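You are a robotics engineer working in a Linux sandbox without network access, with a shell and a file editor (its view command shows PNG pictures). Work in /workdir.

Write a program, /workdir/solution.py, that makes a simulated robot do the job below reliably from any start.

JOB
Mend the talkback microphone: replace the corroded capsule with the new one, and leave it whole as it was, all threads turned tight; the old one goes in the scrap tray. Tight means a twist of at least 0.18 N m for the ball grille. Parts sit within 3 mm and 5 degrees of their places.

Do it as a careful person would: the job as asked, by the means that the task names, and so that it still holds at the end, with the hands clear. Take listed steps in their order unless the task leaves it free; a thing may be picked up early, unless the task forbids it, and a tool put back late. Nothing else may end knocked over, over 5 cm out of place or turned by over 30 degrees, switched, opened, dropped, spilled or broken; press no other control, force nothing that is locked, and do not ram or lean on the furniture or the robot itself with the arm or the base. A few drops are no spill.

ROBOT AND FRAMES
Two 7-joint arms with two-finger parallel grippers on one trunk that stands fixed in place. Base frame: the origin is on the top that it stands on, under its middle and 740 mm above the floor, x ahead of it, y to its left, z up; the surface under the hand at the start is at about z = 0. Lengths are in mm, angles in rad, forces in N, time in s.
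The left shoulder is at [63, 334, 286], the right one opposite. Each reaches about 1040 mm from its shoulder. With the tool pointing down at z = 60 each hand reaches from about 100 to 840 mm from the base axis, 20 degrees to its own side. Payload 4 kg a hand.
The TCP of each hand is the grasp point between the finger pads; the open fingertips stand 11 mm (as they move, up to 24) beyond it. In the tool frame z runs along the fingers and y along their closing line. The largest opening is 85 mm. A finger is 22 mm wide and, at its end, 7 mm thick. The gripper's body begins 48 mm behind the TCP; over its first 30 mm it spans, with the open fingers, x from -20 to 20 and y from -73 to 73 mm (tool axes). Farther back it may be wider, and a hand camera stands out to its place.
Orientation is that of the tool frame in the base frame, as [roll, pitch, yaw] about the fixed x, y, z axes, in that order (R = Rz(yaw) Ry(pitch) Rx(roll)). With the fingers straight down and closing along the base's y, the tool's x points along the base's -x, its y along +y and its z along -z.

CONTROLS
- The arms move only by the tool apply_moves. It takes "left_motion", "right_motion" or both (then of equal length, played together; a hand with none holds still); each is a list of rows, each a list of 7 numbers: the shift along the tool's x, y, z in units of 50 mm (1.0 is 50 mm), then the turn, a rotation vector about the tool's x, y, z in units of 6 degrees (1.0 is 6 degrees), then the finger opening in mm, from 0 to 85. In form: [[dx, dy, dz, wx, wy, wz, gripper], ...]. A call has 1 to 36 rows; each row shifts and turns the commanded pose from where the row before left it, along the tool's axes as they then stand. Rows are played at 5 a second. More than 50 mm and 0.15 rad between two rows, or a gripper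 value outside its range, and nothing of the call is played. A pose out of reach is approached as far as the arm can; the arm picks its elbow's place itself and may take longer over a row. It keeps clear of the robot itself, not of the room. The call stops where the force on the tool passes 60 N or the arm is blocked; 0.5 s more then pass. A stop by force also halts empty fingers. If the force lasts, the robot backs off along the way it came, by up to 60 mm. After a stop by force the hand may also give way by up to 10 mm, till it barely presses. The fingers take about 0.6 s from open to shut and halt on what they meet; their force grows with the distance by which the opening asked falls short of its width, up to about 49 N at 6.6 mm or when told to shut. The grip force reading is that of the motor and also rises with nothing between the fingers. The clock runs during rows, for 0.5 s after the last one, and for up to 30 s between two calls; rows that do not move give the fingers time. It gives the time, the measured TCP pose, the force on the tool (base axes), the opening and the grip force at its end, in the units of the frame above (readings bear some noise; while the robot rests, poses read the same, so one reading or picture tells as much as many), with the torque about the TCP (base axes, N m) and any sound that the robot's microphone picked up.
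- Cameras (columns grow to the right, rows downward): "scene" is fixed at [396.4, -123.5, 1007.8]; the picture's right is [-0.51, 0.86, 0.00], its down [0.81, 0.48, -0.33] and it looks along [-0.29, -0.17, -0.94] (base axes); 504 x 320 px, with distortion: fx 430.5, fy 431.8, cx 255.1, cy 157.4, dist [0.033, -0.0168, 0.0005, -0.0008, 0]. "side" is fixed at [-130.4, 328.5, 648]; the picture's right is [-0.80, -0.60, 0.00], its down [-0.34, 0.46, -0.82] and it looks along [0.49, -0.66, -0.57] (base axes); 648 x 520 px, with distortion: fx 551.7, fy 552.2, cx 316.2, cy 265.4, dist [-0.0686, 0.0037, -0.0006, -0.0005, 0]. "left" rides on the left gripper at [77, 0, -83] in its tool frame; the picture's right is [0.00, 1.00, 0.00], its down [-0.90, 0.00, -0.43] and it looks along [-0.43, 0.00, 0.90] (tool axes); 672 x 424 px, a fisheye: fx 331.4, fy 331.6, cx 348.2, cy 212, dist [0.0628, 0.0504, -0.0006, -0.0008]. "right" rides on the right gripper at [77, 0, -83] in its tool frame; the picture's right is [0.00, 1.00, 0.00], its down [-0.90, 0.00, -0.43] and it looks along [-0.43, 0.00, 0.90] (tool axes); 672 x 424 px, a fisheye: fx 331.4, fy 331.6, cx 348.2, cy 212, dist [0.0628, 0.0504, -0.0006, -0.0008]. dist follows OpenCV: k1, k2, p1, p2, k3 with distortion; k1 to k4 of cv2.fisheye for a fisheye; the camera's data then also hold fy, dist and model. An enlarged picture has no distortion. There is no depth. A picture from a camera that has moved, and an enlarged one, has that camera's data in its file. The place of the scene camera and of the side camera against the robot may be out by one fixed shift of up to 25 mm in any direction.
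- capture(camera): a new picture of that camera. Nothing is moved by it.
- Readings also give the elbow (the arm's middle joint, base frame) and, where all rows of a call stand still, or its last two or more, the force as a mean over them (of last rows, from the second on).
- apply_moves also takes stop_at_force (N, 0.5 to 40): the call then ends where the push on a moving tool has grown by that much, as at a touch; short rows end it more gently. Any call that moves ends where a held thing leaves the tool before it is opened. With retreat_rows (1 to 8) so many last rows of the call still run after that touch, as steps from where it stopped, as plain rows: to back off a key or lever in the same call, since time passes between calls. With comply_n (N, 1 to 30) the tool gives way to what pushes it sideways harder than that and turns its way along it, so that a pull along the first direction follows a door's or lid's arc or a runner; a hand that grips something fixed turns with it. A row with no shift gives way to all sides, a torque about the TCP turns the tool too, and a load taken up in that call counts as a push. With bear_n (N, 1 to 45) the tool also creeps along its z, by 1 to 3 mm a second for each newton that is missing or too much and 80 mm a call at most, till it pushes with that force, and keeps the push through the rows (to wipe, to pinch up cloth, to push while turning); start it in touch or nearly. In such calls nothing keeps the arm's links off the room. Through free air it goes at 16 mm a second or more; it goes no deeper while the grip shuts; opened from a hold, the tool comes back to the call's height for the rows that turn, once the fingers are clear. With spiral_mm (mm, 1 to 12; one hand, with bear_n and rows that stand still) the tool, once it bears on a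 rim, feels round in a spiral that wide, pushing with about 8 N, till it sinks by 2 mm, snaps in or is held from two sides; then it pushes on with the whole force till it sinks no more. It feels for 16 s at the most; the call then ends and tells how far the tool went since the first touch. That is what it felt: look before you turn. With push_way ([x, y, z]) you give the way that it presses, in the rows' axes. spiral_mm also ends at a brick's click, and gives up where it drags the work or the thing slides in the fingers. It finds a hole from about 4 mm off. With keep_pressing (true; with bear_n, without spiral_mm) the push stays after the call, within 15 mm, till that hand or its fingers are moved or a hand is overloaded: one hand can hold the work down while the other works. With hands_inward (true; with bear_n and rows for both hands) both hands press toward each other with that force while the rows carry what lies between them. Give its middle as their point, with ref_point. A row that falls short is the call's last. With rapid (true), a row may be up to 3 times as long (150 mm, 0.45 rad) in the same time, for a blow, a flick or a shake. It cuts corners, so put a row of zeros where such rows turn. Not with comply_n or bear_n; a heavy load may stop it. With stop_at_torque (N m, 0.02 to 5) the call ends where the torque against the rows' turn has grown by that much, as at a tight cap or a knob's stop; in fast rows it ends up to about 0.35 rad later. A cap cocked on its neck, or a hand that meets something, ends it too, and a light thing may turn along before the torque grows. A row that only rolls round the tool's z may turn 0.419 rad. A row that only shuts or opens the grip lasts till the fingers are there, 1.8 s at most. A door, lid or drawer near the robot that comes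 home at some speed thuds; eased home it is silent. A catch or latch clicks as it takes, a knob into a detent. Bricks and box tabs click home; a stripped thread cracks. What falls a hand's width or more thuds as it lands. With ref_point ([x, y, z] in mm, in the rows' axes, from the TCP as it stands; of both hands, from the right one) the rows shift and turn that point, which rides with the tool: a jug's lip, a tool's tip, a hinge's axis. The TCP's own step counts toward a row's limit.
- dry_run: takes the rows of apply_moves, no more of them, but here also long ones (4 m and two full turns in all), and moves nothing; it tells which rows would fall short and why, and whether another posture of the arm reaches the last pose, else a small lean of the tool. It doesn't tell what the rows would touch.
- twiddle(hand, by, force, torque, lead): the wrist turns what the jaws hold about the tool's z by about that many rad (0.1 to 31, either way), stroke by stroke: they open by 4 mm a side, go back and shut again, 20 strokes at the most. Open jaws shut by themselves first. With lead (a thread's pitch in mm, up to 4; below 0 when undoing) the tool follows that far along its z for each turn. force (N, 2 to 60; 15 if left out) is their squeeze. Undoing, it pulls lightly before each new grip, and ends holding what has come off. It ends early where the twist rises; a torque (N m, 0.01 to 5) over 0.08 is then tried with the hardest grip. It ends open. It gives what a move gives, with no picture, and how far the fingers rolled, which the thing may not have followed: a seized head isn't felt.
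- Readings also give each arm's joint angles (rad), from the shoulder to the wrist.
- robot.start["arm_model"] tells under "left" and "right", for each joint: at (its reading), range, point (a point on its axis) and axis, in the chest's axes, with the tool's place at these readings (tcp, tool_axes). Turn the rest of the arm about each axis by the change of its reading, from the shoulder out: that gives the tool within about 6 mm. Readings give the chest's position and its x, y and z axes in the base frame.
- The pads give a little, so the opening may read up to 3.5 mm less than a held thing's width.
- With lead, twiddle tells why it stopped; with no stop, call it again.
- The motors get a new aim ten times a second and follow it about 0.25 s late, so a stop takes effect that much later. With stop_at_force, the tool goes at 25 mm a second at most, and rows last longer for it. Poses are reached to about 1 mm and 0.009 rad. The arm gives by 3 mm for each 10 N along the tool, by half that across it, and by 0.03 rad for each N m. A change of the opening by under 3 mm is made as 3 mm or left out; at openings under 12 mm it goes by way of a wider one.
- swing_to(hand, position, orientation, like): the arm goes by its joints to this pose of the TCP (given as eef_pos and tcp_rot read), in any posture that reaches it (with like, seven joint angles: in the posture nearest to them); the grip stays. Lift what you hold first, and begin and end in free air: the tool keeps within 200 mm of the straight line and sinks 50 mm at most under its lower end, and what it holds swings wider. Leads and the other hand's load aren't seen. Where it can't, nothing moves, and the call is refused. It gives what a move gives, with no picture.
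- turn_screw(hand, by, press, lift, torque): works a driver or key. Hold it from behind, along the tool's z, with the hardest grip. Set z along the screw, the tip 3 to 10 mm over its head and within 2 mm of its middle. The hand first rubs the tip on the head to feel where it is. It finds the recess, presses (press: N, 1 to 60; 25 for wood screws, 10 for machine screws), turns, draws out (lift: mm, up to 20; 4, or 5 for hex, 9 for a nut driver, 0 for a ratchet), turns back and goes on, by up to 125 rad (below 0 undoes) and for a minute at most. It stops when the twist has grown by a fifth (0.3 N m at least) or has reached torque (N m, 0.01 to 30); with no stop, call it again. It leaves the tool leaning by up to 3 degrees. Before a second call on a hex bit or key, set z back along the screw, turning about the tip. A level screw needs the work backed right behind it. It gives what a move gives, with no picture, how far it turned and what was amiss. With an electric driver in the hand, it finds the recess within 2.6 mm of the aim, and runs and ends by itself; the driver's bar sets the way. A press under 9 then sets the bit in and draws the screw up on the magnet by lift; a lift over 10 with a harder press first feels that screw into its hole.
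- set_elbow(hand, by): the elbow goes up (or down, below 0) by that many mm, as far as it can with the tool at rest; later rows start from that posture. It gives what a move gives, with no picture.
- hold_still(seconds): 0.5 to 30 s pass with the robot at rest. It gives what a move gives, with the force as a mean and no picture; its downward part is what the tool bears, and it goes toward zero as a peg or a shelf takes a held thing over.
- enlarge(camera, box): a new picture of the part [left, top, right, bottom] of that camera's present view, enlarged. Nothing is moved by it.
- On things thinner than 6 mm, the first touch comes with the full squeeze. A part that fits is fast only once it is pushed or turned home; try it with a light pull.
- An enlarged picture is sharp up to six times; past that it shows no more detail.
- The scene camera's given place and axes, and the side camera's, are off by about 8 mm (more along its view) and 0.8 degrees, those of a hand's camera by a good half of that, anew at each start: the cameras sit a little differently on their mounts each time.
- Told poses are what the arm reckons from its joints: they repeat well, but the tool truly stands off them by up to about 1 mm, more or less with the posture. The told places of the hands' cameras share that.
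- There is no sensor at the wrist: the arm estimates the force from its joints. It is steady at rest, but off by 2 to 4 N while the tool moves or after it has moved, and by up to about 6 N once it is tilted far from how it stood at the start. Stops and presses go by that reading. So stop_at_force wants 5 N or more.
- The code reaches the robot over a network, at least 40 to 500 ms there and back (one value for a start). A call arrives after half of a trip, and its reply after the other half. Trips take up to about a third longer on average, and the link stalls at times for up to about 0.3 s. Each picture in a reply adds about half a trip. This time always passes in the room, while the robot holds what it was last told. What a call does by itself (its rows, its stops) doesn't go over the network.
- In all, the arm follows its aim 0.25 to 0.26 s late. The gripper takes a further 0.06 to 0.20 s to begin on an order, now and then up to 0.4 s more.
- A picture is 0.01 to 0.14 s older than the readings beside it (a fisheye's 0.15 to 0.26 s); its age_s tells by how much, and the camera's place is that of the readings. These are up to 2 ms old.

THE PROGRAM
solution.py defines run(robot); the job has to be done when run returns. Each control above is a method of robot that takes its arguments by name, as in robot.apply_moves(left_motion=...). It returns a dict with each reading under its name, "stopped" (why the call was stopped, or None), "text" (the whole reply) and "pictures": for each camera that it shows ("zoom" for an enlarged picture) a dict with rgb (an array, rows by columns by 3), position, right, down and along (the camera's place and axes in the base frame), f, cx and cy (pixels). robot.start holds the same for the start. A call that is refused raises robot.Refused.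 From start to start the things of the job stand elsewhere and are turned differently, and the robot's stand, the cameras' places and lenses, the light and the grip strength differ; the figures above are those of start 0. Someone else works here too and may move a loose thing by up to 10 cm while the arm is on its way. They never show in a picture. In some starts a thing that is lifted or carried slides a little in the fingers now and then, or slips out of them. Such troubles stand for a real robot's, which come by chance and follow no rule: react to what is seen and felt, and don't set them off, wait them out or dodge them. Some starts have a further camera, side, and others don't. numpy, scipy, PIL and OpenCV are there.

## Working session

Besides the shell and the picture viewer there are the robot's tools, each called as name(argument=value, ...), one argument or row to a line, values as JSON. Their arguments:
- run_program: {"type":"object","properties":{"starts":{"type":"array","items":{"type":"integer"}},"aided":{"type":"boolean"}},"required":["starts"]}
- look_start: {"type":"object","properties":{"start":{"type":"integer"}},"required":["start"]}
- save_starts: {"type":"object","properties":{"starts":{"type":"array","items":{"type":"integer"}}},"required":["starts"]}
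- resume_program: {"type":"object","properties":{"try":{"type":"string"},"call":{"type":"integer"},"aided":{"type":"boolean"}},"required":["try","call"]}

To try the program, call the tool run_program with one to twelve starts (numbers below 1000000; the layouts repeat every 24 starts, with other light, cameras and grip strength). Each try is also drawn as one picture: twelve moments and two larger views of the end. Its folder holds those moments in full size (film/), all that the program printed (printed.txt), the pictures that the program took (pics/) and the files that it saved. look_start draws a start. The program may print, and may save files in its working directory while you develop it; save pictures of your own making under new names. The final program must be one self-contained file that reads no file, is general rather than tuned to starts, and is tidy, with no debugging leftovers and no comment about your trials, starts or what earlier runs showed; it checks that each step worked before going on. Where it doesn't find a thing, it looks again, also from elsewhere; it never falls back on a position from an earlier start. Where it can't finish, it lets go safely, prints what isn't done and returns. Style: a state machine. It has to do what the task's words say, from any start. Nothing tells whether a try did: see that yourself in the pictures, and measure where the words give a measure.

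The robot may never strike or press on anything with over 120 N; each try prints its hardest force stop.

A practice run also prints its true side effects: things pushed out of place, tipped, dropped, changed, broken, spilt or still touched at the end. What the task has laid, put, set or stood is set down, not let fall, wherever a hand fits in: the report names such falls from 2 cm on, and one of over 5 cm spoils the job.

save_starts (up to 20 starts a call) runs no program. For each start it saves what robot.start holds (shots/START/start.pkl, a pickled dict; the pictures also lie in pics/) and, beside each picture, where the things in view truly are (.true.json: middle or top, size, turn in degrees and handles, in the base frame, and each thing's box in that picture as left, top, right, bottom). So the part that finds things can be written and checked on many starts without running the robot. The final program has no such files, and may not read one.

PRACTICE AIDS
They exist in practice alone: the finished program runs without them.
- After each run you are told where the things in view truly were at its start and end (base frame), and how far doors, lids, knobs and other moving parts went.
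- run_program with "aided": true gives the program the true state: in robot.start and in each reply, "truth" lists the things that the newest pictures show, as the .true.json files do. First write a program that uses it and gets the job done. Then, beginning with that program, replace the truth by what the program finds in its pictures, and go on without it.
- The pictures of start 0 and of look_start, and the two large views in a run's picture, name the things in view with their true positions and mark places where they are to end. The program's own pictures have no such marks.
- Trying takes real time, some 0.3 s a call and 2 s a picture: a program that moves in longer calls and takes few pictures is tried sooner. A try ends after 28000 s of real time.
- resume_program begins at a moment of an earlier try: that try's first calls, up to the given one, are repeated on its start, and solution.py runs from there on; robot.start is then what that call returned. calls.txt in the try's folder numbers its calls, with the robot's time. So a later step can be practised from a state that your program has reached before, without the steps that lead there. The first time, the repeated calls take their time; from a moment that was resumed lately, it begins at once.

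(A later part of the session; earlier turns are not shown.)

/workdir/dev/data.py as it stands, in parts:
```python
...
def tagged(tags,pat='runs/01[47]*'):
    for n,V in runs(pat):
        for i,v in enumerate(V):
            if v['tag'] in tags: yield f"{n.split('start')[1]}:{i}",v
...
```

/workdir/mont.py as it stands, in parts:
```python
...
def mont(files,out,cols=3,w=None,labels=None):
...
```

View /workdir/start0/pics/000_side.png

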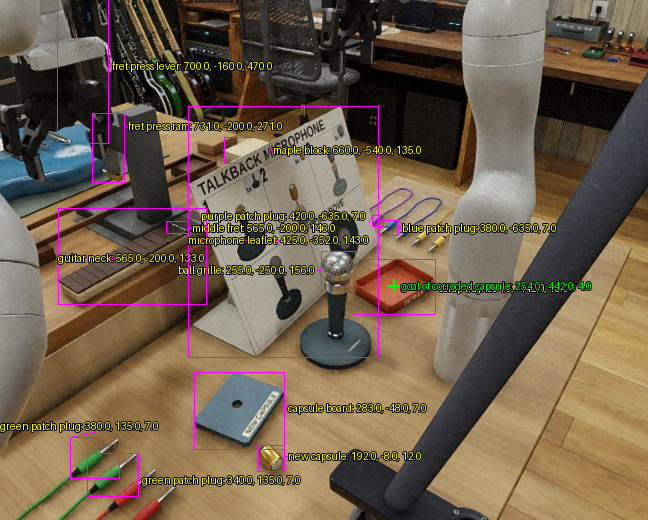

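```bash
cd /workdir; ls runs/017_start24 runs/017_start24/*| head -60; cat runs/014_start5/printed.txt | cut -c1-260 | head -90; cat mont.py
```

```text
runs/017_start24/calls.txt
runs/017_start24/film.png
runs/017_start24/printed.txt
runs/017_start24/solution.py
runs/017_start24/views.pkl

runs/017_start24:
calls.txt
film
film.png
pics
printed.txt
solution.py
views.pkl

runs/017_start24/film:
00_0s.png
01_24s.png
02_53s.png
03_87s.png
04_117s.png
05_146s.png
06_188s.png
07_239s.png
08_299s.png
09_392s.png
10_483s.png
11_570s.png

runs/017_start24/pics:
000_left.json
000_left.png
000_right.json
000_right.png
000_scene.json
000_scene.png
000_side.json
000_side.png
011_left.json
011_left.png
012_right.json
012_right.png
013_scene.json
013_scene.png
020_zoom.json
020_zoom.png
024_zoom.json
024_zoom.png
027_zoom.json
027_zoom.png
028_left.json
028_left.png
031_zoom.json
031_zoom.png
033_zoom.json
033_zoom.png
079_left.json
079_left.png
084_left.json
084_left.png
  20.0 survey True left p [210.  200.2 429.7] F [ 2.2 -1.1  2.3] w 85.2 q [ 0.72 -0.27  0.01  1.69  0.    1.72  2.43] 
  22.4 survey True right p [ 209.6 -200.2  430. ] F [2.6 2.7 2.4] w 85.2 q [ 0.68 -0.27 -0.02  1.69 -0.01  1.72  2.44] 
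  30.0 parked left p [129.9 680.2 429.6] F [ 1.  -1.8  0.8] w 85.2 q [-1.31  0.1   0.08  1.36 -0.01  1.68  2.43] 
  33.5 over mic score 1.58 index 14 right p [254.7 250.3 269.9] F [ 1.3  0.4 -1.7] w 85.2 q [ 1.24  0.79 -0.02  0.79  0.01  1.57  2.41] 
  39.5 cal right p [255.1 249.8 329.7] F [-0.4  0.3 -0.2] w 85.2 q [ 1.46  0.85  0.8   0.59 -0.59  1.83 -1.55] 
  43.1 cal right p [255.2 249.5 250.3] F [ 0.5 -0.1 -0.5] w 85.2 q [ 1.11  0.81 -0.34  0.85  0.25  1.51 -0.01] 
  44.0 cal end right p [255.5 249.1 249.7] F [ 1.3 -0.5 -0.7] w 85.2 q [ 1.11  0.81 -0.35  0.85  0.25  1.51  0.  ] 
  47.9 down right p [254.5 250.4 163.4] F [1.2 1.8 0.7] w 85.2 q [ 1.1   0.86 -0.33  1.03  0.26  1.28 -0.03] (None, None)
 125.9 undo right p [255.1 250.3 166.5] F [ 0.1 -1.2 -0.9] w 75.6 q [ 0.9   0.97 -0.87  1.04  0.7   1.38  2.87] (None, None)
 196.6 undo right p [254.9 249.  167.6] F [-0.1  0.5  1.8] w 74.4 q [ 1.05  0.87 -0.43  1.04  0.33  1.28  0.93] (None, None)
 213.3 undo right p [255.9 246.3 173.8] F [-0.8 -1.3  0.5] w 50.8 q [ 0.9   0.96 -0.87  1.04  0.68  1.39  2.84] ('it has come off its thread and is still held', None)
 215.3 lift right p [254.7 246.3 229.6] F [-1.3 -0.4 -0.6] w 50.8 q [ 0.92  0.91 -0.88  0.93  0.65  1.52  2.88] (None, None)
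 216.5 weigh [-1.1  -0.48 -0.58]
 216.5    moved ball grille [255.0, 250.0, 156.0] -> [255.0, 247.0, 221.0] -61.0 0
 216.5    moved talkback microphone [255.0, 250.0, 68.0] -> [256.0, 247.0, 68.0] 60.0 0
 216.5 {'name': 'ball grille', 'centre': [255.0, 247.0, 221.0], 'size': [53.0, 53.0, 56.0], 'yaw': -61.0, 'tilt': 0, 'foot_top_z': [193.0, 249.0]} {'name': 'talkback microphone', 'centre': [256.0, 247.0, 68.0], 'size': [120.0, 120.0, 136.0], 'yaw': 60.0, 'tilt
 224.4 grille spot score 3.62 index 21 right p [140.5 199.8 125.7] F [1.1 0.6 2.8] w 50.8 q [ 1.12  0.78 -0.54  1.43  0.43  1.05  2.19] 
 224.4    moved ball grille [255.0, 247.0, 221.0] -> [141.0, 200.0, 118.0] -91.0 1
 224.4 {'name': 'ball grille', 'centre': [141.0, 200.0, 118.0], 'size': [53.0, 53.0, 56.0], 'yaw': -91.0, 'tilt': 1, 'foot_top_z': [90.0, 147.0]}
 230.9 touch True
 230.9 set right p [139.7 199.9  36.6] F [0.4 0.6 2. ] w 50.8 q [ 1.15  0.9  -0.49  1.5   0.51  0.86  2.12] 
 233.7    moved ball grille [141.0, 200.0, 118.0] -> [140.0, 199.0, 28.0] -91.0 0
 233.7 {'name': 'ball grille', 'centre': [140.0, 199.0, 28.0], 'size': [53.0, 53.0, 56.0], 'yaw': -91.0, 'tilt': 0, 'foot_top_z': [0.0, 56.0]}
 236.2 over old score 1.92 index 14 right p [255.8 247.1 249.8] F [ 0.9  0.2 -1.6] w 85.2 q [ 1.07  0.82 -0.46  0.86  0.33  1.52  2.25] 
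 236.2 {'name': 'corroded capsule', 'centre': [256.0, 247.0, 146.0], 'size': [23.0, 23.0, 33.0], 'yaw': 60.0, 'tilt': 0, 'foot_top_z': [129.0, 162.0]}
 239.4 down right p [256.3 246.8 163. ] F [ 1.5 -0.5  2.5] w 50.4 q [ 1.05  0.88 -0.45  1.04  0.36  1.29  2.21] (None, None)
 240.8 grip 22.8
 243.2   pull 0 163.8 [ 0.19  0.44 -0.01] None None
 244.3   pull 1 163.8 [ 0.24  0.48 -0.02] None None
 245.6   pull 2 163.8 [ 0.42  1.03 -1.5 ] None None
 246.8   pull 3 163.8 [ 0.54  1.59 -2.94] None None
 248.0   pull 4 163.8 [ 0.65  2.12 -4.39] None None
 249.2   pull 5 169.2 [ 0.28 -0.03  0.06] pop None
 249.2 PULL peak 4.390000000000001 pop
 250.6    moved corroded capsule [256.0, 247.0, 146.0] -> [257.0, 246.0, 191.0] 60.0 0
 250.6 {'name': 'corroded capsule', 'centre': [257.0, 246.0, 191.0], 'size': [23.0, 23.0, 33.0], 'yaw': 60.0, 'tilt': 0, 'foot_top_z': [175.0, 208.0]} {'name': 'talkback microphone', 'centre': [256.0, 247.0, 68.0], 'size': [120.0, 120.0, 136.0], 'yaw': 60.0, '
 253.9 over tray score 1.51 index 7 right p [232.8  58.9 168.2] F [-0.1  0.7  0.9] w 22.8 q [ 0.66  0.54 -0.72  1.77  0.42  0.99  2.11] 
 253.9    moved corroded capsule [257.0, 246.0, 191.0] -> [233.0, 59.0, 151.0] 60.0 0
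 253.9 {'name': 'corroded capsule', 'centre': [233.0, 59.0, 151.0], 'size': [23.0, 23.0, 33.0], 'yaw': 60.0, 'tilt': 0, 'foot_top_z': [134.0, 167.0]}
 262.0 touch True
 262.0 set right p [232.8  58.9  38.3] F [-0.5 -0.4  0.2] w 22.8 q [ 0.78  0.76 -0.56  1.91  0.63  0.66  1.94] 
 266.6    moved corroded capsule [233.0, 59.0, 151.0] -> [233.0, 58.0, 21.0] 60.0 0
 266.6 {'name': 'corroded capsule', 'centre': [233.0, 58.0, 21.0], 'size': [23.0, 23.0, 33.0], 'yaw': 60.0, 'tilt': 0, 'foot_top_z': [4.0, 37.0]}
 276.1 parked right p [ 130.5 -680.2  430.1] F [0.7 2.1 0.2] w 85.2 q [-1.27  0.11  0.13  1.35 -0.01  1.69  2.18] 
 278.6 look at new score 2.84 index 17 left p [320.6 523.8 259.6] F [-2.5 -1.6 -0.1] w 85.2 q [-0.67  0.1  -0.03  1.92  0.01  1.13  2.47] 
 278.6 direct [np.float64(2.4), np.float64(2.5), np.float64(2.5)]
 289.7 over new score 2.39 index 7 left p [333.5 558.3  93.9] F [-1.1 -2.6  3.2] w 85.2 q [-0.78  0.63  0.04  1.81 -0.17  1.04 -0.26] 
 295.2 down left p [324.5 535.1  27.3] F [-1.   0.2  3.4] w 39.6 q [-0.77  0.74  0.02  1.92 -0.2   0.82 -0.24] (None, None)
 296.6 grip 22.8
 296.6 gripped left p [324.5 535.1  27.4] F [-0.8  0.3  3.7] w 22.8 q [-0.77  0.74  0.02  1.92 -0.2   0.82 -0.24] 
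 298.3    moved new capsule [320.0, 524.0, 12.0] -> [329.0, 547.0, 98.0] 146.0 90
 298.3 {'name': 'new capsule', 'centre': [329.0, 547.0, 98.0], 'size': [23.0, 23.0, 33.0], 'yaw': 146.0, 'tilt': 90, 'foot_top_z': [86.0, 109.0]} [ 9.69  0.01 13.39] [-0.94  0.    0.34]
 311.5 over socket score 2.41 index 17 left p [260.3 262.9 204.9] F [-2.5  0.7  2.7] w 22.8 q [-1.03  0.76 -0.52  2.18 -0.47  1.26  2.68] 
 311.5    moved new capsule [329.0, 547.0, 98.0] -> [256.0, 247.0, 193.0] 75.0 0
 311.5 {'name': 'new capsule', 'centre': [256.0, 247.0, 193.0], 'size': [23.0, 23.0, 33.0], 'yaw': 75.0, 'tilt': 0, 'foot_top_z': [176.0, 209.0]} {'name': 'talkback microphone', 'centre': [256.0, 247.0, 68.0], 'size': [120.0, 120.0, 136.0], 'yaw': 60.0, 'tilt'
 311.5 err [0. 0. 0.]
 313.9    moved new capsule [256.0, 247.0, 193.0] -> [256.0, 247.0, 158.0] 75.0 0
 313.9 {'name': 'new capsule', 'centre': [256.0, 247.0, 158.0], 'size': [23.0, 23.0, 33.0], 'yaw': 75.0, 'tilt': 0, 'foot_top_z': [141.0, 174.0]}
 318.0 touch True
 318.0 inserted 11.2 left p [260.4 262.4 158.2] F [-2.3 -1.   4.5] w 22.8 q [-1.01  0.9  -0.48  2.18 -0.44  1.15  2.73] 
 318.0    moved new capsule [256.0, 247.0, 158.0] -> [256.0, 247.0, 147.0] 75.0 0
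 318.0 {'name': 'new capsule', 'centre': [256.0, 247.0, 147.0], 'size': [23.0, 23.0, 33.0], 'yaw': 75.0, 'tilt': 0, 'foot_top_z': [130.0, 163.0]}
 321.5 {'name': 'new capsule', 'centre': [256.0, 247.0, 147.0], 'size': [23.0, 23.0, 33.0], 'yaw': 75.0, 'tilt': 0, 'foot_top_z': [130.0, 163.0]}
 328.0 over seat score 2.97 index 14 left p [256.  247.1 250.4] F [ 0.1 -0.7  1.4] w 85.2 q [-0.87 -0.31 -0.94  2.17 -0.27  1.17  2.69] 
 333.7 touch True
 333.7 on top left p [256.  246.9 187.1] F [ 0.2 -1.1  1.3] w 0.0 q [-1.05 -0.13 -1.29  2.32 -0.16  0.86  2.49] 
 336.1   press 0 187.1 [-0.36 -0.15  4.42] None None
 337.3   press 1 187.1 [-0.27  0.01  4.44] None None
 338.5   press 2 187.0 [-2.03  1.12  8.92] None None
 339.7   press 3 187.0 [-3.99  0.42 14.46] None None
 340.9   press 4 187.0 [-4.01  0.5  14.4 ] None None
 342.0   press 5 186.9 [-6.06  0.23 17.92] None None
 343.2   press 6 186.8 [-6.28  1.73 22.85] None None
 344.4   press 7 186.8 [-6.3   1.75 22.86] None None
 345.6   press 8 186.7 [-7.91  0.7  27.91] None None
 346.8   press 9 186.7 [-7.51  1.19 27.91] None None
 348.0   press 10 185.7 [-11.39   2.41  33.68] snap None
 351.2    moved new capsule [256.0, 247.0, 147.0] -> [256.0, 247.0, 146.0] 74.0 0
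 351.2 {'name': 'new capsule', 'centre': [256.0, 247.0, 146.0], 'size': [23.0, 23.0, 33.0], 'yaw': 74.0, 'tilt': 0, 'foot_top_z': [129.0, 162.0]}
 354.9 parked left p [129.4 680.  430.2] F [ 0.  -2.5 -0.3] w 85.2 q [-1.37  0.11  0.02  1.35 -0.01  1.69  2.69] 
 366.1 over grille score 3.38 index 15 right p [139.4 198.8 149.5] F [1.8 0.8 2. ] w 85.2 q [ 1.38  0.68 -0.07  1.42  0.05  1.05  2.46] 
 372.3 down right p [140.  198.6  35.9] F [1.2 0.6 0.6] w 85.2 q [ 1.39  0.84 -0.05  1.52  0.06  0.79  2.46] (None, None)
 373.9 grip 0.0
 381.5 grille over mic score 1.21 index 14 right p [255.9 247.6 224.1] F [-0.3 -1.   1.5] w 0.0 q [ 1.24  0.79 -0.    0.94  0.    1.41  2.42] 
 381.5    moved ball grille [140.0, 199.0, 28.0] -> [104.0, 141.0, 28.0] -91.0 0
 381.5 {'name': 'ball grille', 'centre': [104.0, 141.0, 28.0], 'size': [53.0, 53.0, 56.0], 'yaw': -91.0, 'tilt': 0, 'foot_top_z': [0.0, 56.0]} {'name': 'talkback microphone', 'centre': [256.0, 247.0, 68.0], 'size': [120.0, 120.0, 136.0], 'yaw': 60.0, 'tilt': 0
 386.2 touch True
 386.2 on thread right p [256.3 246.4 186.7] F [ 2.7 -0.8  2.8] w 0.0 q [ 1.23  0.81 -0.02  1.02  0.02  1.31  2.42] 
 388.3 do right p [256.4 246.5 186.7] F [ 2.7 -0.3  2.3] w 0.0 q [ 1.23  0.81 -0.02  1.02  0.02  1.31  2.42] ('the jaws are shut, and hold nothing', None)
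 388.3 ['fingers rolled: 0.0', 'strokes: 0', 'stopped: the jaws are shut, and hold nothing']
import sys,cv2,numpy as np
def mont(files,out,cols=3,w=None,labels=None):
    ims=[cv2.imread(f) if isinstance(f,str) else f for f in files]
    w=w or max(i.shape[1] for i in ims)
    ims=[cv2.resize(i,(w,int(i.shape[0]*w/i.shape[1])),interpolation=cv2.INTER_AREA if i.shape[1]>w else cv2.INTER_CUBIC) for i in ims]
    h=max(i.shape[0] for i in ims)
    rows=(len(ims)+cols-1)//cols
    M=np.zeros((rows*h,cols*w,3),np.uint8)
    for k,i in enumerate(ims):
        lab=labels[k] if labels else (files[k][-32:] if isinstance(files[k],str) else str(k))
        cv2.putText(i,lab,(3,14),0,0.45,(0,0,0),3);cv2.putText(i,lab,(3,14),0,0.45,(0,255,255),1)
        M[k//cols*h:k//cols*h+i.shape[0],k%cols*w:k%cols*w+w]=i
    cv2.imwrite(out,M)
if __name__=='__main__':
    mont(sys.argv[4:],sys.argv[1],int(sys.argv[2]),int(sys.argv[3]) or None)
```

```bash
cd /workdir; python - <<'E'
import sys; sys.path.insert(0,'dev'); from data import *
ims=[];lab=[]
for k,v in tagged(('old','old held','in tray','closing zoom','grille between','insert socket','grille low','new between')):
    if k.split(':')[0] in('24','26'): ims.append(bgr(v)); lab.append(k+v['tag'])
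mont(ims[:16],'v/a.png',4,400,lab)
E
grep -h -E "break|probe|PULL|PRESS|LOST|TROUBLE" runs/017_*/printed.txt | cut -c1-220
```

```text
  60.1 break [ 0.8 -1.4  5.7] [ 0.21  0.11  0.   -0.12 -0.07  0.    0.06 -0.05] ([255.0, 250.0, 156.0], -44.0, 0) ([255.0, 250.0, 68.0], -90.0, 0)
 160.2 PULL peak 18.709999999999997 None
  70.9 break [0.9 4.7 6.5] [0.24 0.17 0.15 0.12 0.17 0.17 0.02 0.  ] ([255.0, -250.0, 156.0], -44.0, 0) ([255.0, -250.0, 68.0], -90.0, 0)
 175.0 PULL peak 14.2 pop
 358.7 PRESS [-3.43 -3.06 39.2 ] 182.4 None
 518.6 probe 24.94300000000005 0.24 [ 0.17  0.08 -0.02 -0.05] ([179.0, -283.0, 28.0], 68.0, 167) ([255.0, -250.0, 68.0], -90.0, 0)
  59.1 break [0.4 1.2 5.6] [ 0.09 -0.05 -0.21 -0.29 -0.4  -0.35 -0.36 -0.36] ([255.0, 250.0, 156.0], -43.0, 0) ([255.0, 250.0, 68.0], -90.0, 0)
 149.5 PULL peak 12.02 pop
 229.5 PRESS [-5.55  3.52 15.94] 186.2 snap
 349.8 probe 20.214000000000024 0.31000000000000005 [0.37 0.45 0.43 0.45] ([256.0, 253.0, 156.0], -1.0, 0) ([256.0, 253.0, 68.0], -142.0, 0)
  71.1 break [-0.6  1.4  6.1] [ 0.23  0.03  0.05  0.02  0.04 -0.09 -0.16  0.04] ([255.0, 250.0, 156.0], -44.0, 0) ([255.0, 250.0, 68.0], -90.0, 0)
 194.1 PULL peak 5.550000000000001 pop
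 347.6 PRESS [-12.84  12.44  54.  ] 182.1 None
TROUBLE no way: over grille
  62.8 break [ 1.3 -0.9  8. ] [ 0.29  0.2   0.13  0.17  0.06  0.06 -0.01 -0.01] ([255.0, 250.0, 156.0], -44.0, 0) ([255.0, 250.0, 68.0], -90.0, 0)
 158.4 PULL peak 11.700000000000001 pop
TROUBLE the left arm was stopped on its way: stopped (left hand): the held thing left the tool; the commanded pose is now the measured one
  62.4 break [ 1.2 -1.5  8.8] [0.39 0.25 0.23 0.19 0.08 0.1  0.05 0.15] ([205.0, 200.0, 156.0], -45.0, 0) ([205.0, 200.0, 68.0], -90.0, 0)
 158.8 PULL peak 11.260000000000002 pop
 330.9 LOST {'name': 'new capsule', 'centre': [-362.0, -530.0, -728.0], 'size': [23.0, 23.0, 33.0], 'yaw': 92.0, 'tilt': 90, 'foot_top_z': [-741.0, -716.0]}
TROUBLE lost
  64.3 break [-2.  -1.2  8.6] [0.3  0.3  0.17 0.11 0.05 0.01 0.14 0.04] ([205.0, 200.0, 156.0], -44.0, 0) ([205.0, 200.0, 68.0], -90.0, 0)
 164.4 PULL peak 11.16 pop
 330.1 PRESS [-8.33  3.65 48.48] 182.3 None
  71.8 break [-0.5 -0.7  7. ] [0.39 0.25 0.09 0.13 0.19 0.16 0.15 0.07] ([255.0, 250.0, 156.0], -43.0, 0) ([255.0, 250.0, 68.0], -90.0, 0)
 173.9 PULL peak 4.68 pop
TROUBLE no way: relay
```

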